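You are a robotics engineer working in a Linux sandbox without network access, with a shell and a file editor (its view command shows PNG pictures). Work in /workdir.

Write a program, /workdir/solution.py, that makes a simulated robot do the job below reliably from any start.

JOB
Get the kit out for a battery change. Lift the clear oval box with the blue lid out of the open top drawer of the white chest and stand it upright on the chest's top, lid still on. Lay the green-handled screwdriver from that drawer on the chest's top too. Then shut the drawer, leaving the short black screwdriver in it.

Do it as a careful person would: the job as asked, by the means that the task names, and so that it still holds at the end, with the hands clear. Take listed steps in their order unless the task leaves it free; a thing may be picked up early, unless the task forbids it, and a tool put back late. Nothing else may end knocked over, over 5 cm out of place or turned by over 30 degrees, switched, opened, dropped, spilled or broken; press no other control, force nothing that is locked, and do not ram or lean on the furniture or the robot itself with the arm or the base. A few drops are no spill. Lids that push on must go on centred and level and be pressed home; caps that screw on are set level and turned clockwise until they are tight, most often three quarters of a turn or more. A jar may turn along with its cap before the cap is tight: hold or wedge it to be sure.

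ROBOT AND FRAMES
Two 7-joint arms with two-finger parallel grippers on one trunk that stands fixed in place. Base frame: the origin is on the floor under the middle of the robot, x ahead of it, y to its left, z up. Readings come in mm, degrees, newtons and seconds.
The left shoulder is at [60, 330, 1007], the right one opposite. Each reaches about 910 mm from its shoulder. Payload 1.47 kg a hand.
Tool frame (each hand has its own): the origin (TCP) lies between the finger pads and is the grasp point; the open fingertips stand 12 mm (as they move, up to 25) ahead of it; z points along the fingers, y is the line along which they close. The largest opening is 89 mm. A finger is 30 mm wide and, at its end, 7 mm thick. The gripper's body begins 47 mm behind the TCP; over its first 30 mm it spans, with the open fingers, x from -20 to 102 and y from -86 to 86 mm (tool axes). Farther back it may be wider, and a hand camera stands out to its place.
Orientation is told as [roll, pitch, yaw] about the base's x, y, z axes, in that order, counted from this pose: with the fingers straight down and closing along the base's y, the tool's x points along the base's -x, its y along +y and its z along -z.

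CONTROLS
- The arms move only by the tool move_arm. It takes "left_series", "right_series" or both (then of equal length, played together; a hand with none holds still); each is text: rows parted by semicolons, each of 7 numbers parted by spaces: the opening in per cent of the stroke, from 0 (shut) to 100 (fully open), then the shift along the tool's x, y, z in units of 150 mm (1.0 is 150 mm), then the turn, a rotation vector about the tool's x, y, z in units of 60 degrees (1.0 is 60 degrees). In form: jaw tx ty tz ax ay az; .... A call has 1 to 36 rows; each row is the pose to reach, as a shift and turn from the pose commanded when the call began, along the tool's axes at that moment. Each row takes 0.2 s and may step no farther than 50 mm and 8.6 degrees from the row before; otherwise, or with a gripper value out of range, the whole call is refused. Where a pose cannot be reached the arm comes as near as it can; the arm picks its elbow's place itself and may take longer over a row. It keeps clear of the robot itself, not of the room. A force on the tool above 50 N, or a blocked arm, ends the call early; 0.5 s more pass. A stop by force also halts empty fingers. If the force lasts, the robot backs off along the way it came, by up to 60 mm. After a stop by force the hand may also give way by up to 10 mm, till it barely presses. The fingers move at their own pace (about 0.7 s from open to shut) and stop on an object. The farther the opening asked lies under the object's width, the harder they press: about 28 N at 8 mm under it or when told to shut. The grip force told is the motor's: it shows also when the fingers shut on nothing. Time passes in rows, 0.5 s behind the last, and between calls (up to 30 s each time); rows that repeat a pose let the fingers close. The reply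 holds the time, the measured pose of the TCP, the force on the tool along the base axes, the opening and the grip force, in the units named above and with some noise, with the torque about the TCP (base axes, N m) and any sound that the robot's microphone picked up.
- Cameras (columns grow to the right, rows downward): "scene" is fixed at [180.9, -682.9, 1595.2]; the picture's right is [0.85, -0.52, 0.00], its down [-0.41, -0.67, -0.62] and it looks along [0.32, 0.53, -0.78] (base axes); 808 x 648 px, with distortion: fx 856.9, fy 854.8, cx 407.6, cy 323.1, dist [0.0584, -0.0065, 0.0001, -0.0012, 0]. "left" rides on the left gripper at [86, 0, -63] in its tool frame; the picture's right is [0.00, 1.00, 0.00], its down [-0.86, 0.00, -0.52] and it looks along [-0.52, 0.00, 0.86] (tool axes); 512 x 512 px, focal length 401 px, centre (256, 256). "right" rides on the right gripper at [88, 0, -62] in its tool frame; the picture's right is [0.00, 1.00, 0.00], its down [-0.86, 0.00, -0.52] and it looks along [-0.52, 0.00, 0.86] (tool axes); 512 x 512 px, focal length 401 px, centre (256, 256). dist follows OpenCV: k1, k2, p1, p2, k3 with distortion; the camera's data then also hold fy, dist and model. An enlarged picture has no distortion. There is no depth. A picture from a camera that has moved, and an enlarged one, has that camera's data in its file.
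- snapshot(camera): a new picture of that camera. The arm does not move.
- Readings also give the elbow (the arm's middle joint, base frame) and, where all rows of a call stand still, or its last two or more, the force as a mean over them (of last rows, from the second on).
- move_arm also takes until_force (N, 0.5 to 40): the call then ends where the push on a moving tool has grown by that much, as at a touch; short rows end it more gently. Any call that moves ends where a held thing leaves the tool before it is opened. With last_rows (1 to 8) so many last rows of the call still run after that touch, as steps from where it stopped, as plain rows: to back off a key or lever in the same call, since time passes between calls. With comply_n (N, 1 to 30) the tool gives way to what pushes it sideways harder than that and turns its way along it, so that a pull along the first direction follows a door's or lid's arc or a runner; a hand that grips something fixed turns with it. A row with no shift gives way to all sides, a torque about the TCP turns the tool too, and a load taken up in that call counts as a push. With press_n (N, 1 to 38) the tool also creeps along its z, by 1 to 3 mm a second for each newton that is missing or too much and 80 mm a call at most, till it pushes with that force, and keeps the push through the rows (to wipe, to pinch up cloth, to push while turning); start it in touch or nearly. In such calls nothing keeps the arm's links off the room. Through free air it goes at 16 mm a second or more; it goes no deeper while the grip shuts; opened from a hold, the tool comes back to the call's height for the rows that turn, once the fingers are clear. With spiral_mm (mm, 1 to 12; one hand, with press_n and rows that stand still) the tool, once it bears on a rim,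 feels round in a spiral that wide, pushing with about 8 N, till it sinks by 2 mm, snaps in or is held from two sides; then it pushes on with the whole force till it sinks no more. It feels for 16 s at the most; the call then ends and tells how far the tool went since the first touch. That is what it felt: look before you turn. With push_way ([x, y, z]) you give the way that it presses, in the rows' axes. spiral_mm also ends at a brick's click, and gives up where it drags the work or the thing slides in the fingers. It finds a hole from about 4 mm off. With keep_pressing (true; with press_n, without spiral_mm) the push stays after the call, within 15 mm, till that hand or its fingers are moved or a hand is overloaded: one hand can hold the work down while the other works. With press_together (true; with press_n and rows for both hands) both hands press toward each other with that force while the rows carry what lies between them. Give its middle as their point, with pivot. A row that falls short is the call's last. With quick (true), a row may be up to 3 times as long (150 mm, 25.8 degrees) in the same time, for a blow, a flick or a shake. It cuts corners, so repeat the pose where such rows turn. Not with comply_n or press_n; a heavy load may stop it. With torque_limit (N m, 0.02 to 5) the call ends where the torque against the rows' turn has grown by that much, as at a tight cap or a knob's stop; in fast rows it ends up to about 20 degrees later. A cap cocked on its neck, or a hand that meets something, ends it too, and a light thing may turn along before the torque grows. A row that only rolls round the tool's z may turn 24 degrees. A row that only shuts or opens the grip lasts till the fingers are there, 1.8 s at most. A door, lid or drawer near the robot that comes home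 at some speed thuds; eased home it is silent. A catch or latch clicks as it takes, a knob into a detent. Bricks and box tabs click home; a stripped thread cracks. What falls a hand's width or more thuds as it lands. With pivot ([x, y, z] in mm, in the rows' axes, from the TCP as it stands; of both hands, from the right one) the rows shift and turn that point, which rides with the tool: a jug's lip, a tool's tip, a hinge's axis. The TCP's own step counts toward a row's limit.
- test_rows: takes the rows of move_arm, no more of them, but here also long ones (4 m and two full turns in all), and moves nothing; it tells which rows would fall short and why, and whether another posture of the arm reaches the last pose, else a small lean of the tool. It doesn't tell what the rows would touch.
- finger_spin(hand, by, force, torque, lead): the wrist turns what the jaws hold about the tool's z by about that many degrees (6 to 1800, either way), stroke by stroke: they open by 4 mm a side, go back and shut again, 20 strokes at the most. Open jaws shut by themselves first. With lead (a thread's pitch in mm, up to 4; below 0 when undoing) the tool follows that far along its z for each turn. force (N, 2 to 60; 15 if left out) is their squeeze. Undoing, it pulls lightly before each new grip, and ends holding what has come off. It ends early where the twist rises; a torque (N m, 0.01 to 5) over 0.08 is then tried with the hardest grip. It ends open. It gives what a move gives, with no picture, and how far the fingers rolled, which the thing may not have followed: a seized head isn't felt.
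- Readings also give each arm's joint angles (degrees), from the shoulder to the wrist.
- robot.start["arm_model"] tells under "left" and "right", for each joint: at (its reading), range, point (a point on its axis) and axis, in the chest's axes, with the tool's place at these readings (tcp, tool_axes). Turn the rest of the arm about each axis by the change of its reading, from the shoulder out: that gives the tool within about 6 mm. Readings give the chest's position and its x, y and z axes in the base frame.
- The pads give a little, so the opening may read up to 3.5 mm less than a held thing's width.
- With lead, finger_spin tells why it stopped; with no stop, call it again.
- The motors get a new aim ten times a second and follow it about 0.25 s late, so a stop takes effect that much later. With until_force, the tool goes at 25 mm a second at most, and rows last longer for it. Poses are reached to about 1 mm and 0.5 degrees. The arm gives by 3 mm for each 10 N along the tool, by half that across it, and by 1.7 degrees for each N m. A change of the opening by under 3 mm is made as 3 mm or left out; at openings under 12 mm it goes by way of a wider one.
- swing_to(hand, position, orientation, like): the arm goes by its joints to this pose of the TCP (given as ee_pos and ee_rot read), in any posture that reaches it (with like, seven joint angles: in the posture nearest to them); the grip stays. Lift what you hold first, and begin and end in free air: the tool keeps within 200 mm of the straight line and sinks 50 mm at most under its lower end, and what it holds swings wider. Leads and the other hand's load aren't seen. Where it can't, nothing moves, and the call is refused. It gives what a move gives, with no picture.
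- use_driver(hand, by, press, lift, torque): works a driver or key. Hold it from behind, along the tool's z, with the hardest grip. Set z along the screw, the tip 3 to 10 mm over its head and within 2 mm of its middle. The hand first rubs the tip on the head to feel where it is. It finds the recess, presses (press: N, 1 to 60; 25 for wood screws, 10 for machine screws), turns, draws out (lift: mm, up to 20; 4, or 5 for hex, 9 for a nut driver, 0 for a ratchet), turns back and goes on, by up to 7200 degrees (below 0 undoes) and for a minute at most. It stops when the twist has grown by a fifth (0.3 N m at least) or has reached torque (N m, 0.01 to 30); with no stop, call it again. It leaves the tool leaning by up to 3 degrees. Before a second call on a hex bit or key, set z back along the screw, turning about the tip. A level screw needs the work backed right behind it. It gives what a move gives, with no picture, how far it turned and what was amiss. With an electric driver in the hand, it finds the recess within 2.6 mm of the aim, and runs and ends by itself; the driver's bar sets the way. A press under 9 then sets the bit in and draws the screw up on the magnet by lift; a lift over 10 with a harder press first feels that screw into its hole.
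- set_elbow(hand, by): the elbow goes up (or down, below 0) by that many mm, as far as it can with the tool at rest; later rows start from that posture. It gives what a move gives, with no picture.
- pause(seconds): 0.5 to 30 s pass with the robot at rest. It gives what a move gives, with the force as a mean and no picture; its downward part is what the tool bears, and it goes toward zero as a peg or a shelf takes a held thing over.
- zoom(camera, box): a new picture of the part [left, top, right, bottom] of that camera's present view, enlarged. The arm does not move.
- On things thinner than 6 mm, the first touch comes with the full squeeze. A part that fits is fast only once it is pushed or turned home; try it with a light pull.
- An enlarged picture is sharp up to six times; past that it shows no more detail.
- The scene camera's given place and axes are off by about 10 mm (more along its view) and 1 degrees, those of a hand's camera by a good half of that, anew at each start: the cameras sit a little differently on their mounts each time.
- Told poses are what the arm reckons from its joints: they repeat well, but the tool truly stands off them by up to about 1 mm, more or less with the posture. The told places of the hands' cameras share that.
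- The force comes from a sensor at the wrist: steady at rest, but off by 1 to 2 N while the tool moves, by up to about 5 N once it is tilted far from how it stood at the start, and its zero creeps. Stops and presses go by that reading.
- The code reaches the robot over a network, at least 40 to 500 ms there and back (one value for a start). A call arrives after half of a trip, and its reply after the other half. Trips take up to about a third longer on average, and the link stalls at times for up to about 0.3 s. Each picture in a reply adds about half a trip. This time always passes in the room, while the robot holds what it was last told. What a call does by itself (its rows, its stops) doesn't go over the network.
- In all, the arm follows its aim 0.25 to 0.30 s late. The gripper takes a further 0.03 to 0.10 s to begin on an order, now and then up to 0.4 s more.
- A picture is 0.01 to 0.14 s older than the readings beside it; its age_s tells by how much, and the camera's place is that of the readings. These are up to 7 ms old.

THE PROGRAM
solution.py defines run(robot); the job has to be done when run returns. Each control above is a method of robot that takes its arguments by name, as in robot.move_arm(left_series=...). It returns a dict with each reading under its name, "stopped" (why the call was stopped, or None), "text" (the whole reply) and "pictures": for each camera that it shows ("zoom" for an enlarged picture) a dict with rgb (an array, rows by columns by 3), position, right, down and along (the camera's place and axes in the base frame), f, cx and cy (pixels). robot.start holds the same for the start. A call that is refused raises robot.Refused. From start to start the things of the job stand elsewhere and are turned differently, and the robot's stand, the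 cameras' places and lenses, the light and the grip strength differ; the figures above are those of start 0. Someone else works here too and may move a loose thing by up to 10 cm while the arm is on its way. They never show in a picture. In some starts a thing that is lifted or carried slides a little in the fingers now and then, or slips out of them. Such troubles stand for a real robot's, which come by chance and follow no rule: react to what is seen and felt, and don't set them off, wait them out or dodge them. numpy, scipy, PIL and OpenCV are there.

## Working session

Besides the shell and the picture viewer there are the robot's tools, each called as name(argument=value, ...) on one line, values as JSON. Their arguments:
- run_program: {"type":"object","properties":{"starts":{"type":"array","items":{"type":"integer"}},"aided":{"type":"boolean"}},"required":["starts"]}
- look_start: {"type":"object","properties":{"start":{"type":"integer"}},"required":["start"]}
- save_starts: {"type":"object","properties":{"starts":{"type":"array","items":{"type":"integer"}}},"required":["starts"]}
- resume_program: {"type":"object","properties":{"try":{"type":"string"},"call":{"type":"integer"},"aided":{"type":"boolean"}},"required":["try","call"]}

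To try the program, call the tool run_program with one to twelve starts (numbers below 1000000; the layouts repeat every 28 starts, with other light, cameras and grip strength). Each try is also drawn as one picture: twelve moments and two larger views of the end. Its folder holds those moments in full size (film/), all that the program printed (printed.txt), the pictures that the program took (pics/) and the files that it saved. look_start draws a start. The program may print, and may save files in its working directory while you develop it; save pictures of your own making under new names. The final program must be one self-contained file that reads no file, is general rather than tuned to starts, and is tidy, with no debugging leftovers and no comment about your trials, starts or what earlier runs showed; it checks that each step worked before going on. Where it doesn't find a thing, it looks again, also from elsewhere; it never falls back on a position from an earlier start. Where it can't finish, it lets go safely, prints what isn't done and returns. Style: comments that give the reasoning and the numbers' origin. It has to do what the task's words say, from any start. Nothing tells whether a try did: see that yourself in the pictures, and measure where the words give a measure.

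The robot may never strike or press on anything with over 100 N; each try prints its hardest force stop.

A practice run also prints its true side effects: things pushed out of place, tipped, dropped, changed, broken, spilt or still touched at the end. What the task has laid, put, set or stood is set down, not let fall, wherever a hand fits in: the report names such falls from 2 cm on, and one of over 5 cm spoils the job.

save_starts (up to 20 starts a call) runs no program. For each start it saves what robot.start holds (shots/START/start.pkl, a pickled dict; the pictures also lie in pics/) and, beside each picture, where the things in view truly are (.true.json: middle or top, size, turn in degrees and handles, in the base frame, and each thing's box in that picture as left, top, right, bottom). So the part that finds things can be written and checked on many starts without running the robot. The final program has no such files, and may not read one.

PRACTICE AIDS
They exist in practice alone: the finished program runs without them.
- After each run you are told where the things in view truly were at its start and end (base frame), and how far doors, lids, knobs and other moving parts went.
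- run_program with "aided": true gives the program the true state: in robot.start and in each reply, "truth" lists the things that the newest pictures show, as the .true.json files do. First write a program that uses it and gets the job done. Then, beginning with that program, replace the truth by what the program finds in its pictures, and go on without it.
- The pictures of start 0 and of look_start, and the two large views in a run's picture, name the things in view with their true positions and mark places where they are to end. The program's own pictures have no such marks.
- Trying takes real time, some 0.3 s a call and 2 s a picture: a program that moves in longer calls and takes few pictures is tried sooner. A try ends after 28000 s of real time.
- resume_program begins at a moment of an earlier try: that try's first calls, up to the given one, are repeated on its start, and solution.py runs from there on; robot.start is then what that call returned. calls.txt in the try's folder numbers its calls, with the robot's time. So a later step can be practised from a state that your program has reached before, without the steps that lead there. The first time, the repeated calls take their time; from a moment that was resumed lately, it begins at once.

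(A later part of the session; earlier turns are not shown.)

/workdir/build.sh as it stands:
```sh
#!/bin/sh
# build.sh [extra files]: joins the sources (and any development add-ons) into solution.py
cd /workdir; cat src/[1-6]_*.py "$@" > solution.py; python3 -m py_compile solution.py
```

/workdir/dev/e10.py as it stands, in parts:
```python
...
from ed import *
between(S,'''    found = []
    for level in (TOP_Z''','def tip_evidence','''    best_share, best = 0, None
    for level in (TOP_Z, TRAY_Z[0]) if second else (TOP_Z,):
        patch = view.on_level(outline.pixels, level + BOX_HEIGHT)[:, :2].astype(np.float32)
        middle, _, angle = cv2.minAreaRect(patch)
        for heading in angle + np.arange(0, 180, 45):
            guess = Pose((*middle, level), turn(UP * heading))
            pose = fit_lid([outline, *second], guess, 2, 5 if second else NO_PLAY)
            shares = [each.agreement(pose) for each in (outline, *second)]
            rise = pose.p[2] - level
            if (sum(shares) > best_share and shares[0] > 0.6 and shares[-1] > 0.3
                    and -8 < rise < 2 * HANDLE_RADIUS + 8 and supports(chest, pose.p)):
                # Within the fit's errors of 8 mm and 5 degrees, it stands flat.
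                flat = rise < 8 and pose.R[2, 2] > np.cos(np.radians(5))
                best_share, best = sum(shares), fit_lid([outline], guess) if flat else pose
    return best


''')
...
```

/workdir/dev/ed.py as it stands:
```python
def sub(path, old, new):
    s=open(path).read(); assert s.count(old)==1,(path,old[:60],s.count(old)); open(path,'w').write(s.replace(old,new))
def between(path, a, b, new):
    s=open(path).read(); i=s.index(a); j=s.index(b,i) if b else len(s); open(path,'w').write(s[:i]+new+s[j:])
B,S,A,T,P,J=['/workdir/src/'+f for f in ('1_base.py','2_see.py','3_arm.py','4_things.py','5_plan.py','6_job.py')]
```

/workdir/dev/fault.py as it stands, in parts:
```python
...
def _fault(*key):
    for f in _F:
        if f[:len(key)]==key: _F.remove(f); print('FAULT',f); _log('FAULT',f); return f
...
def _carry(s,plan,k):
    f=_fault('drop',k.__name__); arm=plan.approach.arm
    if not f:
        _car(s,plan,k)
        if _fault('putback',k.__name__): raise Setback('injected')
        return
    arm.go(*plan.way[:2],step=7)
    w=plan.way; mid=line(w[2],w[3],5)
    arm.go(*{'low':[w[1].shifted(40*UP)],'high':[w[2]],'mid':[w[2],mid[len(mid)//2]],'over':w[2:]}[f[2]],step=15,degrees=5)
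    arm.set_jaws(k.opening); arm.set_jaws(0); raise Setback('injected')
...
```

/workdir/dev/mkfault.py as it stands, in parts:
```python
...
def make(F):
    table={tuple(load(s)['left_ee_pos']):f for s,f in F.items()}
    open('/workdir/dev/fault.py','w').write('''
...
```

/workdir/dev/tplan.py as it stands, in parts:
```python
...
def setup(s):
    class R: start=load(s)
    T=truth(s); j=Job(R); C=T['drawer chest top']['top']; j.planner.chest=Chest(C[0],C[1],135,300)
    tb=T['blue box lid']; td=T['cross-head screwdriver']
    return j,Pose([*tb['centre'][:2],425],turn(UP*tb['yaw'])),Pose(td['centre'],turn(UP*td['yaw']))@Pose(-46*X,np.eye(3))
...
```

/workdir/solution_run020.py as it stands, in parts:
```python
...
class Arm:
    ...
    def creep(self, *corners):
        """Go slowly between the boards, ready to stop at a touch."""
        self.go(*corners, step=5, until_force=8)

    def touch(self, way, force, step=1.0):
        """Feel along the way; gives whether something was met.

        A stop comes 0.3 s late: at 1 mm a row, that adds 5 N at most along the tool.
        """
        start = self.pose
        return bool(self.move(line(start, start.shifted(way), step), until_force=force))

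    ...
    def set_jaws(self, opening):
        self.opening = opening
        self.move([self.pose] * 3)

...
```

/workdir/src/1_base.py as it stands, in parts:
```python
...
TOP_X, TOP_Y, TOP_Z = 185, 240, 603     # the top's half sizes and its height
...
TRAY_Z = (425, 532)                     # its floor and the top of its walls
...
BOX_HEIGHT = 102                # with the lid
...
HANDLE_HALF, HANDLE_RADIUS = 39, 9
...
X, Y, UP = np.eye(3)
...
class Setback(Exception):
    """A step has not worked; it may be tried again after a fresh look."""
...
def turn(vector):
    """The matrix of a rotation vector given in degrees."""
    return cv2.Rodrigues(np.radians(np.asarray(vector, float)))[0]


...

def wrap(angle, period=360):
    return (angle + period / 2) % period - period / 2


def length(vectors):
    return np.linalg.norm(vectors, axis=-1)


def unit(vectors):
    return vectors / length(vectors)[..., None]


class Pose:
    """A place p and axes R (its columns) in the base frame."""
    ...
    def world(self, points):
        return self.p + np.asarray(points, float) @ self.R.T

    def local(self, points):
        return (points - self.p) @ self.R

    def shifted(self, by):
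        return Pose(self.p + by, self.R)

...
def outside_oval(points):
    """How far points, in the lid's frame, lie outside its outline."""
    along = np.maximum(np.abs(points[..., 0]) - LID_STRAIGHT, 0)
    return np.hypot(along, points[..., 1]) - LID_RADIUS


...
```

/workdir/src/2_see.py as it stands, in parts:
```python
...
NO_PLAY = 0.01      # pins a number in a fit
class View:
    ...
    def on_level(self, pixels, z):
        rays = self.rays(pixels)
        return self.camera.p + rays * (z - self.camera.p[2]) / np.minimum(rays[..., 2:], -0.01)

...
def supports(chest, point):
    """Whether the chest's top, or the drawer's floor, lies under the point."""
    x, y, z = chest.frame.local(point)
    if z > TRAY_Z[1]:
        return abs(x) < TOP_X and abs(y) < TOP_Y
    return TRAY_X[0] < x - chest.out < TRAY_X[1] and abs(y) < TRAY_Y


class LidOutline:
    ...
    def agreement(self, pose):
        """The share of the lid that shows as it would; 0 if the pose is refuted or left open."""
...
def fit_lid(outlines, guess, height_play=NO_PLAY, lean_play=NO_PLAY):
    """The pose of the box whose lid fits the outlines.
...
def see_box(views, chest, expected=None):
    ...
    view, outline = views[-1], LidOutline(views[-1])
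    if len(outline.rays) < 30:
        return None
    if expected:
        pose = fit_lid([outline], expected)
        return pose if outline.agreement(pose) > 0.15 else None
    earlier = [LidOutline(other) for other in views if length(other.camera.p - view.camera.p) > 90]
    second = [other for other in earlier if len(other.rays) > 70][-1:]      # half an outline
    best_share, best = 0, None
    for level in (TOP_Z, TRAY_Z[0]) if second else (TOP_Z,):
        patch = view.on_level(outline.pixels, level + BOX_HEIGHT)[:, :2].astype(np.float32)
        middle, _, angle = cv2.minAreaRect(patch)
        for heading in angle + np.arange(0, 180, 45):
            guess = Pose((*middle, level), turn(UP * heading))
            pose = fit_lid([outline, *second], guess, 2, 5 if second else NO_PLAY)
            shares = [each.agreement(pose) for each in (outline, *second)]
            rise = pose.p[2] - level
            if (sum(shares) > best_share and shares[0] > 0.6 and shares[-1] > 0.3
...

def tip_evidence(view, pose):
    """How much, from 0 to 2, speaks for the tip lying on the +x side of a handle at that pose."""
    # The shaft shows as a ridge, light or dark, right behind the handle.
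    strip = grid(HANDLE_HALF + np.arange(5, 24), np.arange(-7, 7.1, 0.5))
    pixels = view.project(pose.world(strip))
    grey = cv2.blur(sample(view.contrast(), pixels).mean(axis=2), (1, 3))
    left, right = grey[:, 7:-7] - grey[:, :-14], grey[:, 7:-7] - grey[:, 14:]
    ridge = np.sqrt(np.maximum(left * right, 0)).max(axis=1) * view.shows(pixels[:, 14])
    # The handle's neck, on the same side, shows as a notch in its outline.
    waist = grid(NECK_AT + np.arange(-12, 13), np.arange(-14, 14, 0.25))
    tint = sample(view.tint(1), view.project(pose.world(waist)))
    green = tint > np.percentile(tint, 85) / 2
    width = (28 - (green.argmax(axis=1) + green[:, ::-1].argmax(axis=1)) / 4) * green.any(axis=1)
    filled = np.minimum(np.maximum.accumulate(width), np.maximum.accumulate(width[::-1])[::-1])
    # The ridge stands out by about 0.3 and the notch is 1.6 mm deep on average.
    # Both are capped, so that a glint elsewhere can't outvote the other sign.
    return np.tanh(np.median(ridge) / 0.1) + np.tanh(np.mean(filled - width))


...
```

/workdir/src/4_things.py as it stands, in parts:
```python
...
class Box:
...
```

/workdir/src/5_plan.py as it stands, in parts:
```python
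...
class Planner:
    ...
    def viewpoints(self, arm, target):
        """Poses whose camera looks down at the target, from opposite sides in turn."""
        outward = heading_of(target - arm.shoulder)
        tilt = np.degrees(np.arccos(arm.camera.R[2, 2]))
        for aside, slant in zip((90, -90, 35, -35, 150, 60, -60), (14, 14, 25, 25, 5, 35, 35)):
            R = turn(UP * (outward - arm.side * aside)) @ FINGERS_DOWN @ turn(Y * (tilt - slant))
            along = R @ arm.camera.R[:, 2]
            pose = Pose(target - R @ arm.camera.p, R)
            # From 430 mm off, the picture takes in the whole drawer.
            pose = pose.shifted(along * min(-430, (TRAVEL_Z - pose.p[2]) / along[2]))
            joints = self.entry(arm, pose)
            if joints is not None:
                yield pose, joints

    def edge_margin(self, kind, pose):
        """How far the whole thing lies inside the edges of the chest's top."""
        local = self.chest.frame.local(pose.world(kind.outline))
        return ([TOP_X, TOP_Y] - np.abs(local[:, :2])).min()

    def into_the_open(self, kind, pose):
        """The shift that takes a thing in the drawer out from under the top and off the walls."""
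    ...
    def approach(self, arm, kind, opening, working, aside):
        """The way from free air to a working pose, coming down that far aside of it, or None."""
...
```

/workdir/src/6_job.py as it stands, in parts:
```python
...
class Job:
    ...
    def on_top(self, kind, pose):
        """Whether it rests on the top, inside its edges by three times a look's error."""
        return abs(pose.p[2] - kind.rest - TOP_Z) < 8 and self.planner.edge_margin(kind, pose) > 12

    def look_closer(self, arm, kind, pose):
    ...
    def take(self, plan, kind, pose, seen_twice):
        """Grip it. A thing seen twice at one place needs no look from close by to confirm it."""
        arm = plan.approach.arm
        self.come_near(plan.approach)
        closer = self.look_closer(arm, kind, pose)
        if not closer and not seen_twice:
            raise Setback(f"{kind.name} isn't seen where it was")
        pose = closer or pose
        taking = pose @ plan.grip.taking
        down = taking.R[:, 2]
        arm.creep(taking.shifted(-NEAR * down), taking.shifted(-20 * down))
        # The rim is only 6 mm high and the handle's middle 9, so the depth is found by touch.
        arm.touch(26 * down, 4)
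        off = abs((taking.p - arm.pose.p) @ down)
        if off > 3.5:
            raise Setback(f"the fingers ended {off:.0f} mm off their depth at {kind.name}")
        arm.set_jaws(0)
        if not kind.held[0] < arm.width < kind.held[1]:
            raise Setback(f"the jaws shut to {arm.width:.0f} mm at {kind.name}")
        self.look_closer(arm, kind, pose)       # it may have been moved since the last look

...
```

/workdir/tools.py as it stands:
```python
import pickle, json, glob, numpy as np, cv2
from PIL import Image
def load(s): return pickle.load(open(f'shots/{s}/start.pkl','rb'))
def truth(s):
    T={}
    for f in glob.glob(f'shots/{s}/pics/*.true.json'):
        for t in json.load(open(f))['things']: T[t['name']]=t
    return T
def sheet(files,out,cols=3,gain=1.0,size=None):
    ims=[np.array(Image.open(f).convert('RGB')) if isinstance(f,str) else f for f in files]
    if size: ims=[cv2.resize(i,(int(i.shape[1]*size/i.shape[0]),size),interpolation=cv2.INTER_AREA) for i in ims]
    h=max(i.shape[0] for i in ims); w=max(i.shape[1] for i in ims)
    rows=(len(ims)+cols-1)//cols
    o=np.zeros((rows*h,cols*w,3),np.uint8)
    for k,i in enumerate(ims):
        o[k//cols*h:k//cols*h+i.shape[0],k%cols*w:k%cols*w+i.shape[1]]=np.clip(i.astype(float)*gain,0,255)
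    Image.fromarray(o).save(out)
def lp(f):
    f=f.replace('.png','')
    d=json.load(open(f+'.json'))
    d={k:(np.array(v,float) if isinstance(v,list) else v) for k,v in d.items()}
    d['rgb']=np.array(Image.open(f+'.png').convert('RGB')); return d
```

```bash
cd /workdir && cat > dev/e11.py <<'EOF'
import sys; sys.path.insert(0,'dev')
from ed import *
between(S,'''    best_share, best = 0, None
    for level in (TOP_Z''','def tip_evidence','''    found = []
    for level in (TOP_Z, TRAY_Z[0]) if second else (TOP_Z,):
        patch = view.on_level(outline.pixels, level + BOX_HEIGHT)[:, :2].astype(np.float32)
        middle, _, angle = cv2.minAreaRect(patch)
        for heading in angle + np.arange(0, 180, 45):
            guess, used = Pose((*middle, level), turn(UP * heading)), [outline, *second]
            pose = fit_lid(used, guess, height_play=2, lean_play=5 if second else NO_PLAY)
            # Within the fit's errors of 8 mm and 5 degrees, it stands flat.
            rise = pose.p[2] - level
            if abs(rise) < 8 and lean_of(pose) < 5:
                used, pose = [outline], fit_lid([outline], guess)
            if (-8 < rise < 2 * HANDLE_RADIUS + 8 and supports(chest, pose.p)
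                    and outline.agreement(pose) > 0.6 and used[-1].agreement(pose) > 0.3):
                found.append(pose)
    return max(found, key=outline.agreement, default=None)


''')
sub(B,'''def wrap(angle''','''def lean_of(pose):
    """The angle between a pose's z axis and that of its frame."""
    return np.degrees(np.arctan2(length(pose.R[:2, 2]), pose.R[2, 2]))


def wrap(angle''')
sub(P,'tilt = np.degrees(np.arccos(arm.camera.R[2, 2]))','tilt = lean_of(arm.camera)')
sub(J,'''        arm.touch(26 * down, 4)
        off = abs((taking.p - arm.pose.p) @ down)
        if off > 3.5:
''','''        # It is known to 3.5 mm where a thing rests flat on a board, and less well where it leans.
        doubt = 3.5 + lean_of(pose) / 3
        arm.touch((22.5 + doubt) * down, 4)
        off = abs((taking.p - arm.pose.p) @ down)
        if off > doubt:
''')
sub(J,'''        return abs(pose.p[2] - kind.rest - TOP_Z) < 8 and self.planner.edge_margin(kind, pose) > 12
''','''        return (abs(pose.p[2] - kind.rest - TOP_Z) < 8 and lean_of(pose) < 10
                and self.planner.edge_margin(kind, pose) > 12)
''')
EOF
python3 dev/e11.py; cat >> dev/tplan.py <<'EOF'
EOF
sed -i "s/tb=T\['blue box lid'\]/tb=T.get('blue box lid') or T['oval box']/" dev/tplan.py; (python3 dev/tplan.py $(seq 0 13) > /tmp/p1.txt &  python3 dev/tplan.py $(seq 14 27) > /tmp/p2.txt; wait); cat /tmp/p1.txt /tmp/p2.txt | grep -v push | cut -c1-170
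```

```text
0 views [[7, 6], [5, 7]]
   the oval box left 10 0 room 21 [  0.  -46.5 120.6] [ 0.  0. -1.] place [ 53. -60. 603.] 75 z 756 margin 71 0.3s
   the green screwdriver right 30 0.0 room 15 [10.   0.  15.7] [ 0.  0. -1.] place [-17. 140. 612.] -15 z 660 margin 73 1.8s
1 views [[7, 6], [1, 7]]
   the oval box right 2 0 room 36 [  0.  -46.5 120.6] [ 0.  0. -1.] place [ 53. -60. 603.] 105 z 756 margin 71 0.4s
   the green screwdriver right 25 12.0 room 15 [11.2  0.  18.5] [-0.2  0.  -1. ] place [-37. 120. 612.] 0 z 662 margin 91 1.0s
2 views [[7, 6], [1, 5]]
   the oval box left 45 0 room 21 [  0.   46.5 120.6] [ 0.  0. -1.] place [ 73.  60. 603.] -90 z 756 margin 62 0.2s
   the green screwdriver right 80 0.0 room 15 [10.   0.  15.7] [ 0.  0. -1.] place [-77. 120. 612.] -75 z 752 margin 80 3.4s
3 views [[7, 7], [0, 5]]
   the oval box left 102 0 room 36 [  0.  -46.5 120.6] [ 0.  0. -1.] place [113.  60. 603.] 90 z 756 margin 22 0.2s
   the green screwdriver right 80 0.0 room 15 [10.   0.  15.7] [ 0.  0. -1.] place [-17. 120. 612.] -120 z 752 margin 82 3.8s
4 views [[7, 7], [1, 7]]
   the oval box right 6 0 room 60 [  0.  -46.5 120.6] [ 0.  0. -1.] place [ 23. -80. 603.] -165 z 756 margin 70 0.3s
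   the green screwdriver right 101 50.0 room 4 [10.  -3.4 19.1] [ 0.   0.2 -1. ] place [-37. 120. 612.] 0 z 663 margin 91 1.2s
5 views [[7, 6], [5, 7]]
   the oval box left 16 0 room 66 [  0.  -46.5 120.6] [ 0.  0. -1.] place [ 53. -60. 603.] 105 z 756 margin 71 0.1s
   the green screwdriver right 39 24.0 room 15 [12.7  0.  20. ] [-0.4  0.  -0.9] place [-37. 140. 612.] 0 z 664 margin 91 1.4s
6 views [[7, 7], [0, 5]]
   the oval box left 99 0 room 59 [  0.   46.5 120.6] [ 0.  0. -1.] place [113.  60. 603.] -90 z 756 margin 22 0.5s
   the green screwdriver right 94 0.0 room 15 [10.   0.  15.7] [ 0.  0. -1.] place [-27. 120. 612.] -105 z 752 margin 80 7.6s
7 views [[7, 6], [5, 7]]
   the oval box left 2 0 room 23 [  0.  -46.5 120.6] [ 0.  0. -1.] place [ 53. -60. 603.] 90 z 756 margin 82 0.4s
   the green screwdriver right 77 36.0 room 6 [14.8  0.  20.4] [-0.6  0.  -0.8] place [ 53. 140. 612.] 180 z 664 margin 91 3.1s
8 views [[7, 6], [1, 5]]
   the oval box left 50 0 room 35 [  0.  -46.5 120.6] [ 0.  0. -1.] place [ 73.  60. 603.] 90 z 756 margin 62 0.1s
   the green screwdriver right 81 0.0 room 15 [10.   0.  15.7] [ 0.  0. -1.] place [-77. 120. 612.] -75 z 752 margin 80 7.9s
9 views [[7, 7], [0, 7]]
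   the oval box right 8 0 room 53 [  0.  -46.5 120.6] [ 0.  0. -1.] place [ 23. -40. 603.] -165 z 756 margin 70 0.3s
   the green screwdriver right 5 0.0 room 15 [10.   0.  15.7] [ 0.  0. -1.] place [ 43. 120. 612.] 180 z 660 margin 97 0.2s
10 views [[7, 6], [5, 7]]
   the oval box right 6 0 room 59 [  0.   46.5 120.6] [ 0.  0. -1.] place [ 23. -80. 603.] -15 z 756 margin 70 0.5s
   the green screwdriver right 102 62.0 room 4 [11.2  3.9 21.9] [-0.2 -0.2 -1. ] place [ 43. 120. 612.] -165 z 666 margin 99 0.9s
11 views [[7, 6], [5, 7]]
   the oval box left 12 0 room 41 [  0.  -46.5 120.6] [ 0.  0. -1.] place [ 53. -60. 603.] 105 z 756 margin 71 0.1s
   the green screwdriver right 13 0.0 room 15 [10.   0.  15.7] [ 0.  0. -1.] place [ 33. 120. 612.] -150 z 660 margin 93 0.2s
12 views [[7, 6], [5, 7]]
   the oval box right 6 0 room 32 [  0.  -46.5 120.6] [ 0.  0. -1.] place [ 23. -80. 603.] -150 z 756 margin 75 0.2s
   the green screwdriver right 1 0.0 room 15 [10.   0.  15.7] [ 0.  0. -1.] place [ 43. 120. 612.] 180 z 660 margin 97 0.2s
13 views [[7, 6], [1, 7]]
   the oval box right 7 0 room 52 [  0.   46.5 120.6] [ 0.  0. -1.] place [ 43. -40. 603.] 60 z 756 margin 70 0.4s
   the green screwdriver right 161 90.0 room 4 [28.7 -4.1 23.4] [-0.4  0.2 -0.9] place [-17. 160. 612.] 0 z 667 margin 71 1.5s
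14 views [[7, 6], [5, 7]]
   the oval box right 6 0 room 66 [  0.  -46.5 120.6] [ 0.  0. -1.] place [ 23. -80. 603.] -165 z 756 margin 70 0.2s
   the green screwdriver right 1 0.0 room 15 [10.   0.  15.7] [ 0.  0. -1.] place [ 43. 120. 612.] -165 z 660 margin 99 0.3s
15 views [[7, 7], [0, 5]]
   the oval box left 96 0 room 70 [  0.  -46.5 120.6] [ 0.  0. -1.] place [113.  60. 603.] 90 z 756 margin 22 0.4s
   the green screwdriver right 75 0.0 room 14 [10.   0.  15.7] [ 0.  0. -1.] place [-17. 120. 612.] -120 z 752 margin 82 2.6s
16 views [[7, 7], [0, 7]]
   the oval box right 8 0 room 66 [  0.  -46.5 120.6] [ 0.  0. -1.] place [ 23. -40. 603.] -165 z 756 margin 70 0.2s
   the green screwdriver right 67 40.5 room 11 [27.2  1.8 20.3] [-0.2 -0.1 -1. ] place [-37. 140. 612.] 0 z 664 margin 91 2.8s
17 views [[7, 6], [1, 7]]
   the oval box right 15 0 room 11 [  0.   46.5 120.6] [ 0.  0. -1.] place [ 23. -60. 603.] 30 z 756 margin 75 0.3s
   the green screwdriver right 3 0.0 room 15 [10.   0.  15.7] [ 0.  0. -1.] place [ 43. 120. 612.] 180 z 660 margin 97 0.3s
18 views [[7, 6], [5, 7]]
   the oval box right 5 0 room 74 [  0.  -46.5 120.6] [ 0.  0. -1.] place [ 33. -80. 603.] 135 z 756 margin 71 0.4s
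   the green screwdriver right 25 12.0 room 14 [11.2  0.  18.5] [-0.2  0.  -1. ] place [-27. 120. 612.] -30 z 662 margin 93 0.6s
19 views [[7, 6], [5, 7]]
   the oval box right 6 0 room 57 [  0.  -46.5 120.6] [ 0.  0. -1.] place [ 13. -80. 603.] 180 z 756 margin 78 0.2s
   the green screwdriver right 26 0.0 room 12 [10.   0.  15.7] [ 0.  0. -1.] place [-27.  60. 612.] 30 z 660 margin 94 1.2s
20 views [[7, 6], [1, 5]]
   the oval box right 8 0 room 54 [  0.  -46.5 120.6] [ 0.  0. -1.] place [ 23. -40. 603.] 165 z 756 margin 70 0.3s
   the green screwdriver right 1 0.0 room 15 [10.   0.  15.7] [ 0.  0. -1.] place [ 43. 120. 612.] 180 z 660 margin 97 0.2s
21 views [[7, 6], [1, 5]]
   the oval box left 42 0 room 16 [  0.  -46.5 120.6] [ 0.  0. -1.] place [ 73.  60. 603.] 90 z 756 margin 62 0.1s
   the green screwdriver right 119 0.0 room 7 [10.   0.  15.7] [ 0.  0. -1.] place [-77. 120. 612.] -75 z 752 margin 80 5.8s
22 views [[7, 6], [5, 7]]
   the oval box left 24 0 room 62 [  0.  -46.5 120.6] [ 0.  0. -1.] place [ 53. -60. 603.] 105 z 756 margin 71 0.1s
   the green screwdriver left 85 48.5 room 15 [14.8  1.9 22.2] [-0.6 -0.1 -0.8] place [-27. 140. 612.] 0 z 666 margin 81 4.0s
23 views [[6, 7], [1, 7]]
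   the oval box right 6 0 room 66 [  0.  -46.5 120.6] [ 0.  0. -1.] place [ 23. -80. 603.] -165 z 756 margin 70 0.2s
   the green screwdriver right 13 0.0 room 14 [10.   0.  15.7] [ 0.  0. -1.] place [-27. 120. 612.] -30 z 660 margin 93 0.3s
24 views [[6, 7], [0, 7]]
   the oval box right 7 0 room 52 [  0.  -46.5 120.6] [ 0.  0. -1.] place [ 23. -80. 603.] -165 z 756 margin 70 0.2s
   the green screwdriver right 30 12.0 room 15 [11.2  0.  18.5] [-0.2  0.  -1. ] place [-27. 120. 612.] -30 z 662 margin 93 0.7s
25 views [[6, 7], [1, 7]]
   the oval box right 3 0 room 33 [  0.   46.5 120.6] [ 0.  0. -1.] place [ 53. -60. 603.] -90 z 756 margin 82 0.4s
   the green screwdriver right 169 94.0 room 4 [-20.8  -3.9  21.9] [-0.2  0.2 -1. ] place [-47. 160. 612.] 0 z 666 margin 71 1.9s
26 views [[7, 6], [5, 7]]
   the oval box left 3 0 room 41 [  0.   46.5 120.6] [ 0.  0. -1.] place [ 53. -60. 603.] -75 z 756 margin 71 0.2s
   the green screwdriver right 15 0.0 room 12 [10.   0.  15.7] [ 0.  0. -1.] place [ 53. 120. 612.] 180 z 660 margin 93 0.2s
27 views [[7, 6], [1, 5]]
   the oval box left 38 0 room 47 [  0.  -46.5 120.6] [ 0.  0. -1.] place [ 73.  60. 603.] 90 z 756 margin 62 0.1s
   the green screwdriver right 92 0.0 room 14 [10.   0.  15.7] [ 0.  0. -1.] place [-67. 120. 612.] -105 z 752 margin 75 4.1s
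```

```bash
cd /workdir && python3 - <<'EOF'
import sys; sys.path.insert(0,'dev')
from ed import *
sub('dev/mkfault.py',"""    f=_fault('drop',k.__name__); arm=plan.approach.arm
""","""    arm=plan.approach.arm; f=_fault('lean',k.__name__)
    if f:
        arm.creep(*plan.way[:2],plan.way[0].shifted(np.array(f[2]))); arm.set_jaws(k.opening); raise Setback('injected')
    f=_fault('drop',k.__name__)
""")
from tplan import *
from mkfault import make
F={}
for s,depth,part in ((1,15,0),(5,30,0),(14,48,0),(17,20,0),(22,25,0),(23,15,0),(26,25,85),(3,35,60)):
    j,b,d=setup(s); a=j.planner.into_the_open(Box,b); g=d.world([part,0,0]); u=unit((g-b.p-a)*[1,1,0])
    while outside_oval(b.shifted(a).local(g))>-depth: a=a+u
    F[s]=[('lean','Box',[round(float(x),1) for x in a])]; l=j.planner.chest.frame.local(b.shifted(a).world(Box.outline)); print(s,a,l.min(0),l.max(0))
make(F)
EOF
./build.sh dev/wrap.py dev/fault.py
```

```text
1 [-42.6 -73.2   0. ] [245.1 -82.4 425. ] [372.1 100.5 527. ]
5 [ -10.6 -109.5    0. ] [159.3 -78.2 425. ] [344.4  34.6 527. ]
14 [-89.5 -97.3   0. ] [223.7 -38.1 425. ] [408.8  74.7 527. ]
17 [-104.2  -20.8    0. ] [230.4 -54.9 425. ] [408.   84.6 527. ]
22 [  44.3 -127.4    0. ] [ 179.4 -105.4  425. ] [324.5  67.4 527. ]
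23 [-108.8  -92.5    0. ] [240.7 -40.6 425. ] [425.8  72.1 527. ]
26 [-56.3 -53.9   0. ] [268.2 -91.  425. ] [375.8  95.7 527. ]
3 [-96.7 -45.5   0. ] [266.1 -64.7 425. ] [451.2  48.  527. ]
```

run_program(starts=[1,5,14,17,22,23,26,3], aided=true)

```text
start 1: the program crashed; ended at 242 s after 91 calls; force stops 0; side effects: none; picture: runs/024_start1/film.png
truly, at the start (base frame, mm): oval box middle [547.0, 109.0, 474.0], turned -117.0 degrees; drawer chest top top [729.0, -176.0, 603.0], turned -135.0 degrees; cross-head screwdriver middle [435.0, -2.0, 434.0], turned 137.0 degrees; top drawer middle [486.0, 68.0, 464.0], slid to 300.0 (shut 0.0, open 300.0); drawer lock middle [536.0, 287.0, 561.0], turned to -0.0 degrees (shut 0.0, open 90.0); blue box lid middle [547.0, 109.0, 521.0], turned -117.0 degrees; zinc-carbon battery middle [542.0, 72.0, 435.0], turned -109.0 degrees
truly, at the end (base frame, mm): oval box middle [738.0, -96.0, 652.0], turned -120.0 degrees; drawer chest top top [729.0, -176.0, 603.0], turned -135.0 degrees; cross-head screwdriver middle [633.0, -250.0, 612.0], turned 135.0 degrees; top drawer middle [698.0, -144.0, 464.0], slid to -0.0 (shut 0.0, open 300.0); blue box lid middle [738.0, -96.0, 699.0], turned -120.0 degrees; zinc-carbon battery middle [699.0, -112.0, 613.0], turned -115.0 degrees; zinc-carbon battery middle [731.0, -54.0, 613.0], turned -122.0 degrees; zinc-carbon battery middle [742.0, -68.0, 613.0], turned -121.0 degrees; drawer lock middle [748.0, 75.0, 561.0], turned to -0.0 degrees (shut 0.0, open 90.0)
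truly, parts that move: top drawer slides from 0 (shut) to 300 (open) mm: 300 at the start, -0 to 300 on the way, -0 at the end; drawer lock turns from 0 (shut) to 90 (open) degrees: -0 at the start, -0 to -0 on the way, -0 at the end; locking bar slides from 0 (shut) to 4 (open) mm: -0 at the start, -0 to -0 on the way, -0 at the end; middle drawer slides from 0 (shut) to 300 (open) mm: 0 at the start, 0 to 0 on the way, 0 at the end; bottom drawer slides from 0 (shut) to 300 (open) mm: 0 at the start, 0 to 0 on the way, 0 at the end
FAULT ('lean', 'Box', [-42.6, -73.2, 0.0])
Setback: injected.
85 231.2 attempt/push/touch stopped in row 22 (left hand): the force on the tool changed by as much as was asked; the commanded pose now lies on the row's line, as far along as the tool got {'heard': 'thud'}
Traceback (most recent call last):
  File "solution.py", line 1451, in run
    _F.extend(_TABLE[key]); _run2(robot)
                            ~~~~~^^^^^^^
  File "solution.py", line 1414, in run
    try: _run(_Spy(robot))
         ~~~~^^^^^^^^^^^^^
  File "solution.py", line 1364, in run
    steps[0][1]()
    ~~~~~~~~~~~^^
  File "solution.py", line 1361, in <lambda>
    ("see the screwdriver on the top at the end", lambda: job.bring_out(Driver))]
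                                                          ~~~~~~~~~~~~~^^^^^^^^
  File "solution.py", line 1305, in bring_out
    before, pose = pose, self.locate(kind)
                         ~~~~~~~~~~~^^^^^^
  File "solution.py", line 1428, in _locate
    p=_loc(s,k); f=_fault('fake',k.__name__)
  File "solution.py", line 1404, in g
    t = _time.time(); r = f(*a, **k); _log('  >>', name, fmt(r, *a), '(%.1fs)' % (_time.time() - t)); return r
                          ~^^^^^^^^^
  File "solution.py", line 1195, in locate
    pose = kind.see(views, planner.chest)
  File "solution.py", line 573, in see_driver
    if abs(lead) < 0.6 and not expected:
                               ^^^^^^^^
ValueError: The truth value of an array with more than one element is ambiguous. Use a.any() or a.all()

start 5: the program ran to its end; ended at 251 s after 92 calls; force stops 0; side effects: none; picture: runs/024_start5/film.png
truly, at the start (base frame, mm): oval box middle [577.0, 198.0, 474.0], turned -36.0 degrees; drawer chest top top [729.0, -105.0, 603.0], turned -135.0 degrees; cross-head screwdriver middle [527.0, 89.0, 434.0], turned 148.0 degrees; top drawer middle [486.0, 139.0, 464.0], slid to 300.0 (shut 0.0, open 300.0); drawer lock middle [536.0, 358.0, 561.0], turned to -0.0 degrees (shut 0.0, open 90.0); blue box lid middle [577.0, 198.0, 521.0], turned -36.0 degrees; zinc-carbon battery middle [543.0, 203.0, 435.0], turned -33.0 degrees
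truly, at the end (base frame, mm): oval box middle [731.0, -30.0, 652.0], turned -119.0 degrees; drawer chest top top [729.0, -105.0, 603.0], turned -135.0 degrees; cross-head screwdriver middle [590.0, -181.0, 612.0], turned 150.0 degrees; top drawer middle [698.0, -73.0, 464.0], slid to -0.0 (shut 0.0, open 300.0)
truly, parts that move: top drawer slides from 0 (shut) to 300 (open) mm: 300 at the start, -0 to 300 on the way, -0 at the end; drawer lock turns from 0 (shut) to 90 (open) degrees: -0 at the start, -0 to -0 on the way, -0 at the end; locking bar slides from 0 (shut) to 4 (open) mm: -0 at the start, -0 to -0 on the way, -0 at the end; middle drawer slides from 0 (shut) to 300 (open) mm: 0 at the start, 0 to 0 on the way, 0 at the end; bottom drawer slides from 0 (shut) to 300 (open) mm: 0 at the start, 0 to 0 on the way, 0 at the end
FAULT ('lean', 'Box', [-10.6, -109.5, 0.0])
Setback: injected.
85 237.3 attempt/push/touch stopped in row 21 (left hand): the force on the tool changed by as much as was asked; the commanded pose now lies on the row's line, as far along as the tool got {'heard': 'thud'}
The box and the green screwdriver are on the chest's top, and the drawer is shut.

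start 14: the program crashed; ended at 235 s after 91 calls; force stops 0; side effects: none; picture: runs/024_start14/film.png
truly, at the start (base frame, mm): oval box middle [547.0, 168.0, 474.0], turned -36.0 degrees; drawer chest top top [694.0, -140.0, 603.0], turned -135.0 degrees; cross-head screwdriver middle [498.0, 50.0, 434.0], turned -25.0 degrees; top drawer middle [451.0, 104.0, 464.0], slid to 300.0 (shut 0.0, open 300.0); drawer lock middle [501.0, 323.0, 561.0], turned to -0.0 degrees (shut 0.0, open 90.0); blue box lid middle [547.0, 168.0, 521.0], turned -36.0 degrees; zinc-carbon battery middle [514.0, 173.0, 435.0], turned -33.0 degrees; zinc-carbon battery middle [583.0, 157.0, 435.0], turned -28.0 degrees; stubby flat screwdriver middle [502.0, -78.0, 434.0], turned -43.0 degrees
truly, at the end (base frame, mm): oval box middle [734.0, -67.0, 652.0], turned -30.0 degrees; drawer chest top top [694.0, -140.0, 603.0], turned -135.0 degrees; cross-head screwdriver middle [619.0, -220.0, 612.0], turned -30.0 degrees; top drawer middle [663.0, -108.0, 464.0], slid to -0.0 (shut 0.0, open 300.0); blue box lid middle [734.0, -67.0, 699.0], turned -30.0 degrees; zinc-carbon battery middle [728.0, -29.0, 613.0], turned -28.0 degrees; zinc-carbon battery middle [721.0, -41.0, 613.0], turned -28.0 degrees; drawer lock middle [713.0, 111.0, 561.0], turned to -0.0 degrees (shut 0.0, open 90.0); zinc-carbon battery middle [776.0, -58.0, 613.0], turned -35.0 degrees
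truly, parts that move: top drawer slides from 0 (shut) to 300 (open) mm: 300 at the start, -0 to 300 on the way, -0 at the end; drawer lock turns from 0 (shut) to 90 (open) degrees: -0 at the start, -0 to -0 on the way, -0 at the end; locking bar slides from 0 (shut) to 4 (open) mm: -0 at the start, -0 to -0 on the way, -0 at the end; middle drawer slides from 0 (shut) to 300 (open) mm: 0 at the start, 0 to 0 on the way, 0 at the end
FAULT ('lean', 'Box', [-89.5, -97.3, 0.0])
Setback: injected.
85 224.8 attempt/push/touch stopped in row 21 (left hand): the force on the tool changed by as much as was asked; the commanded pose now lies on the row's line, as far along as the tool got {'heard': 'thud'}
Traceback (most recent call last):
  File "solution.py", line 1451, in run
    _F.extend(_TABLE[key]); _run2(robot)
                            ~~~~~^^^^^^^
  File "solution.py", line 1414, in run
    try: _run(_Spy(robot))
         ~~~~^^^^^^^^^^^^^
  File "solution.py", line 1364, in run
    steps[0][1]()
    ~~~~~~~~~~~^^
  File "solution.py", line 1361, in <lambda>
    ("see the screwdriver on the top at the end", lambda: job.bring_out(Driver))]
                                                          ~~~~~~~~~~~~~^^^^^^^^
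  File "solution.py", line 1305, in bring_out
    before, pose = pose, self.locate(kind)
                         ~~~~~~~~~~~^^^^^^
  File "solution.py", line 1428, in _locate
    p=_loc(s,k); f=_fault('fake',k.__name__)
  File "solution.py", line 1404, in g
    t = _time.time(); r = f(*a, **k); _log('  >>', name, fmt(r, *a), '(%.1fs)' % (_time.time() - t)); return r
                          ~^^^^^^^^^
  File "solution.py", line 1195, in locate
    pose = kind.see(views, planner.chest)
  File "solution.py", line 573, in see_driver
    if abs(lead) < 0.6 and not expected:
                               ^^^^^^^^
ValueError: The truth value of an array with more than one element is ambiguous. Use a.any() or a.all()

start 17: the program ran to its end; ended at 240 s after 92 calls; force stops 0; side effects: none; picture: runs/024_start17/film.png
truly, at the start (base frame, mm): oval box middle [597.0, 60.0, 474.0], turned 162.0 degrees; drawer chest top top [729.0, -176.0, 603.0], turned -135.0 degrees; cross-head screwdriver middle [489.0, -22.0, 434.0], turned -58.0 degrees; top drawer middle [486.0, 68.0, 464.0], slid to 300.0 (shut 0.0, open 300.0); drawer lock middle [536.0, 288.0, 561.0], turned to -0.0 degrees (shut 0.0, open 90.0); blue box lid middle [597.0, 60.0, 521.0], turned 162.0 degrees; stubby flat screwdriver middle [495.0, -156.0, 434.0], turned -43.0 degrees
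truly, at the end (base frame, mm): oval box middle [757.0, -113.0, 652.0], turned 165.0 degrees; cross-head screwdriver middle [650.0, -263.0, 612.0], turned -45.0 degrees; top drawer middle [698.0, -144.0, 464.0], slid to -0.0 (shut 0.0, open 300.0)
truly, parts that move: top drawer slides from 0 (shut) to 300 (open) mm: 300 at the start, -0 to 300 on the way, -0 at the end; drawer lock turns from 0 (shut) to 90 (open) degrees: -0 at the start, -0 to -0 on the way, -0 at the end; locking bar slides from 0 (shut) to 4 (open) mm: -0 at the start, -0 to -0 on the way, -0 at the end
FAULT ('lean', 'Box', [-104.2, -20.8, 0.0])
Setback: injected.
85 226.8 attempt/push/touch stopped in row 20 (left hand): the force on the tool changed by as much as was asked; the commanded pose now lies on the row's line, as far along as the tool got {'heard': 'thud'}
The box and the green screwdriver are on the chest's top, and the drawer is shut.

start 22: the program crashed; ended at 188 s after 72 calls; force stops 0; side effects: none; picture: runs/024_start22/film.png
truly, at the start (base frame, mm): oval box middle [520.0, 214.0, 474.0], turned 13.0 degrees; drawer chest top top [729.0, -105.0, 603.0], turned -135.0 degrees; cross-head screwdriver middle [596.0, 102.0, 434.0], turned 59.0 degrees; top drawer middle [486.0, 139.0, 464.0], slid to 300.0 (shut 0.0, open 300.0); drawer lock middle [536.0, 358.0, 561.0], turned to -0.0 degrees (shut 0.0, open 90.0); blue box lid middle [520.0, 214.0, 521.0], turned 13.0 degrees
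truly, at the end (base frame, mm): oval box middle [734.0, -24.0, 652.0], turned 45.0 degrees; drawer chest top top [729.0, -105.0, 603.0], turned -135.0 degrees; cross-head screwdriver middle [598.0, 101.0, 434.0], turned 57.0 degrees; top drawer middle [486.0, 139.0, 464.0], slid to 300.0 (shut 0.0, open 300.0); blue box lid middle [734.0, -24.0, 699.0], turned 45.0 degrees; zinc-carbon battery middle [694.0, -18.0, 613.0], turned 47.0 degrees; zinc-carbon battery middle [702.0, -34.0, 613.0], turned 47.0 degrees; zinc-carbon battery middle [740.0, 16.0, 613.0], turned 49.0 degrees; drawer lock middle [536.0, 358.0, 561.0], turned to -0.0 degrees (shut 0.0, open 90.0); stubby flat screwdriver middle [478.0, -101.0, 434.0], turned -45.0 degrees
truly, parts that move: top drawer slides from 0 (shut) to 300 (open) mm: 300 at the start, 300 to 300 on the way, 300 at the end; drawer lock turns from 0 (shut) to 90 (open) degrees: -0 at the start, -0 to -0 on the way, -0 at the end; locking bar slides from 0 (shut) to 4 (open) mm: -0 at the start, -0 to -0 on the way, -0 at the end
FAULT ('lean', 'Box', [44.3, -127.4, 0.0])
Setback: the left hand didn't arrive: stopped in row 34 (left hand): the force on the tool changed by as much as was asked; the commanded pose now lies on the row's line, as far along as the tool got.
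Traceback (most recent call last):
  File "solution.py", line 1451, in run
    _F.extend(_TABLE[key]); _run2(robot)
                            ~~~~~^^^^^^^
  File "solution.py", line 1414, in run
    try: _run(_Spy(robot))
         ~~~~^^^^^^^^^^^^^
  File "solution.py", line 1364, in run
    steps[0][1]()
    ~~~~~~~~~~~^^
  File "solution.py", line 1357, in <lambda>
    ("lay the green screwdriver on the top", lambda: job.bring_out(Driver)),
                                                     ~~~~~~~~~~~~~^^^^^^^^
  File "solution.py", line 1323, in bring_out
    set_down = self.attempt(self.transfer, plan, kind, pose, unmoved)
  File "solution.py", line 1128, in attempt
    action(*arguments)
    ~~~~~~^^^^^^^^^^^^
  File "solution.py", line 1280, in transfer
    self.take(plan, kind, pose, seen_twice)
    ~~~~~~~~~^^^^^^^^^^^^^^^^^^^^^^^^^^^^^^
  File "solution.py", line 1247, in take
    self.look_closer(arm, kind, pose)       # it may have been moved since the last look
    ~~~~~~~~~~~~~~~~^^^^^^^^^^^^^^^^^
  File "solution.py", line 1404, in g
    t = _time.time(); r = f(*a, **k); _log('  >>', name, fmt(r, *a), '(%.1fs)' % (_time.time() - t)); return r
                          ~^^^^^^^^^
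  File "solution.py", line 1208, in look_closer
    seen = kind.see([arm.look()], self.planner.chest, expected=pose)
  File "solution.py", line 573, in see_driver
    if abs(lead) < 0.6 and not expected:
                               ^^^^^^^^
ValueError: The truth value of an array with more than one element is ambiguous. Use a.any() or a.all()

start 23: the program ran to its end; ended at 243 s after 94 calls; force stops 0; side effects: none; picture: runs/024_start23/film.png
truly, at the start (base frame, mm): oval box middle [556.0, 106.0, 474.0], turned -36.0 degrees; drawer chest top top [694.0, -211.0, 603.0], turned -135.0 degrees; cross-head screwdriver middle [417.0, 37.0, 434.0], turned 93.0 degrees; top drawer middle [451.0, 33.0, 464.0], slid to 300.0 (shut 0.0, open 300.0); drawer lock middle [501.0, 252.0, 561.0], turned to -0.0 degrees (shut 0.0, open 90.0); blue box lid middle [556.0, 106.0, 521.0], turned -36.0 degrees; stubby flat screwdriver middle [510.0, -141.0, 434.0], turned -43.0 degrees
truly, at the end (base frame, mm): oval box middle [731.0, -135.0, 652.0], turned -31.0 degrees; drawer chest top top [694.0, -211.0, 603.0], turned -135.0 degrees; cross-head screwdriver middle [615.0, -265.0, 612.0], turned 105.0 degrees; top drawer middle [663.0, -179.0, 464.0], slid to -0.0 (shut 0.0, open 300.0)
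truly, parts that move: top drawer slides from 0 (shut) to 300 (open) mm: 300 at the start, -0 to 300 on the way, -0 at the end; drawer lock turns from 0 (shut) to 90 (open) degrees: -0 at the start, -0 to -0 on the way, -0 at the end; locking bar slides from 0 (shut) to 4 (open) mm: -0 at the start, -0 to -0 on the way, -0 at the end; middle drawer slides from 0 (shut) to 300 (open) mm: 0 at the start, 0 to 0 on the way, 0 at the end
FAULT ('lean', 'Box', [-108.8, -92.5, 0.0])
Setback: injected.
87 229.8 attempt/push/touch stopped in row 20 (left hand): the force on the tool changed by as much as was asked; the commanded pose now lies on the row's line, as far along as the tool got {'heard': 'thud'}
The box and the green screwdriver are on the chest's top, and the drawer is shut.

start 26: the program ran to its end; ended at 289 s after 105 calls; force stops 0; side effects: none; picture: runs/024_start26/film.png
truly, at the start (base frame, mm): oval box middle [556.0, 175.0, 474.0], turned 50.0 degrees; drawer chest top top [729.0, -105.0, 603.0], turned -135.0 degrees; cross-head screwdriver middle [412.0, 79.0, 434.0], turned -6.0 degrees; top drawer middle [486.0, 139.0, 464.0], slid to 300.0 (shut 0.0, open 300.0); drawer lock middle [536.0, 358.0, 561.0], turned to -0.0 degrees (shut 0.0, open 90.0); blue box lid middle [556.0, 175.0, 521.0], turned 50.0 degrees
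truly, at the end (base frame, mm): oval box middle [692.0, -60.0, 652.0], turned 30.0 degrees; cross-head screwdriver middle [749.0, -193.0, 612.0], turned 45.0 degrees; top drawer middle [698.0, -73.0, 464.0], slid to -0.0 (shut 0.0, open 300.0)
truly, parts that move: top drawer slides from 0 (shut) to 300 (open) mm: 300 at the start, -0 to 300 on the way, -0 at the end; drawer lock turns from 0 (shut) to 90 (open) degrees: -0 at the start, -0 to -0 on the way, -0 at the end; locking bar slides from 0 (shut) to 4 (open) mm: -0 at the start, -0 to -0 on the way, -0 at the end; middle drawer slides from 0 (shut) to 300 (open) mm: 0 at the start, 0 to 0 on the way, 0 at the end
FAULT ('lean', 'Box', [-56.3, -53.9, 0.0])
Setback: injected.
Setback: the fingers ended 7 mm off their depth at the oval box.
96 271.4 attempt/push/touch stopped in row 20 (left hand): the force on the tool changed by as much as was asked; the commanded pose now lies on the row's line, as far along as the tool got {'heard': 'thud'}
The box and the green screwdriver are on the chest's top, and the drawer is shut.

start 3: the program crashed; ended at 273 s after 92 calls; force stops 0; side effects: none; picture: runs/024_start3/film.png
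truly, at the start (base frame, mm): oval box middle [649.0, 129.0, 474.0], turned -36.0 degrees; drawer chest top top [800.0, -176.0, 603.0], turned -135.0 degrees; cross-head screwdriver middle [541.0, 64.0, 434.0], turned 112.0 degrees; top drawer middle [557.0, 68.0, 464.0], slid to 300.0 (shut 0.0, open 300.0); drawer lock middle [607.0, 288.0, 561.0], turned to -0.0 degrees (shut 0.0, open 90.0); blue box lid middle [649.0, 129.0, 521.0], turned -36.0 degrees
truly, at the end (base frame, mm): oval box middle [784.0, -158.0, 652.0], turned -30.0 degrees; drawer chest top top [800.0, -176.0, 603.0], turned -135.0 degrees; cross-head screwdriver middle [691.0, -264.0, 612.0], turned 135.0 degrees; top drawer middle [769.0, -144.0, 464.0], slid to -0.0 (shut 0.0, open 300.0); blue box lid middle [784.0, -158.0, 699.0], turned -30.0 degrees; zinc-carbon battery middle [767.0, -127.0, 613.0], turned -28.0 degrees; zinc-carbon battery middle [778.0, -117.0, 613.0], turned -28.0 degrees; zinc-carbon battery middle [825.0, -150.0, 613.0], turned -35.0 degrees
truly, parts that move: top drawer slides from 0 (shut) to 300 (open) mm: 300 at the start, -0 to 300 on the way, -0 at the end; drawer lock turns from 0 (shut) to 90 (open) degrees: -0 at the start, -0 to -0 on the way, -0 at the end; locking bar slides from 0 (shut) to 4 (open) mm: -0 at the start, -0 to -0 on the way, -0 at the end; middle drawer slides from 0 (shut) to 300 (open) mm: 0 at the start, 0 to 0 on the way, 0 at the end; bottom drawer slides from 0 (shut) to 300 (open) mm: 0 at the start, 0 to 0 on the way, 0 at the end
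FAULT ('lean', 'Box', [-96.7, -45.5, 0.0])
Setback: injected.
86 260.4 attempt/push/touch stopped in row 21 (left hand): the force on the tool changed by as much as was asked; the commanded pose now lies on the row's line, as far along as the tool got {'heard': 'thud'}
Traceback (most recent call last):
  File "solution.py", line 1451, in run
    _F.extend(_TABLE[key]); _run2(robot)
                            ~~~~~^^^^^^^
  File "solution.py", line 1414, in run
    try: _run(_Spy(robot))
         ~~~~^^^^^^^^^^^^^
  File "solution.py", line 1364, in run
    steps[0][1]()
    ~~~~~~~~~~~^^
  File "solution.py", line 1361, in <lambda>
    ("see the screwdriver on the top at the end", lambda: job.bring_out(Driver))]
                                                          ~~~~~~~~~~~~~^^^^^^^^
  File "solution.py", line 1305, in bring_out
    before, pose = pose, self.locate(kind)
                         ~~~~~~~~~~~^^^^^^
  File "solution.py", line 1428, in _locate
    p=_loc(s,k); f=_fault('fake',k.__name__)
  File "solution.py", line 1404, in g
    t = _time.time(); r = f(*a, **k); _log('  >>', name, fmt(r, *a), '(%.1fs)' % (_time.time() - t)); return r
                          ~^^^^^^^^^
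  File "solution.py", line 1195, in locate
    pose = kind.see(views, planner.chest)
  File "solution.py", line 573, in see_driver
    if abs(lead) < 0.6 and not expected:
                               ^^^^^^^^
ValueError: The truth value of an array with more than one element is ambiguous. Use a.any() or a.all()
```

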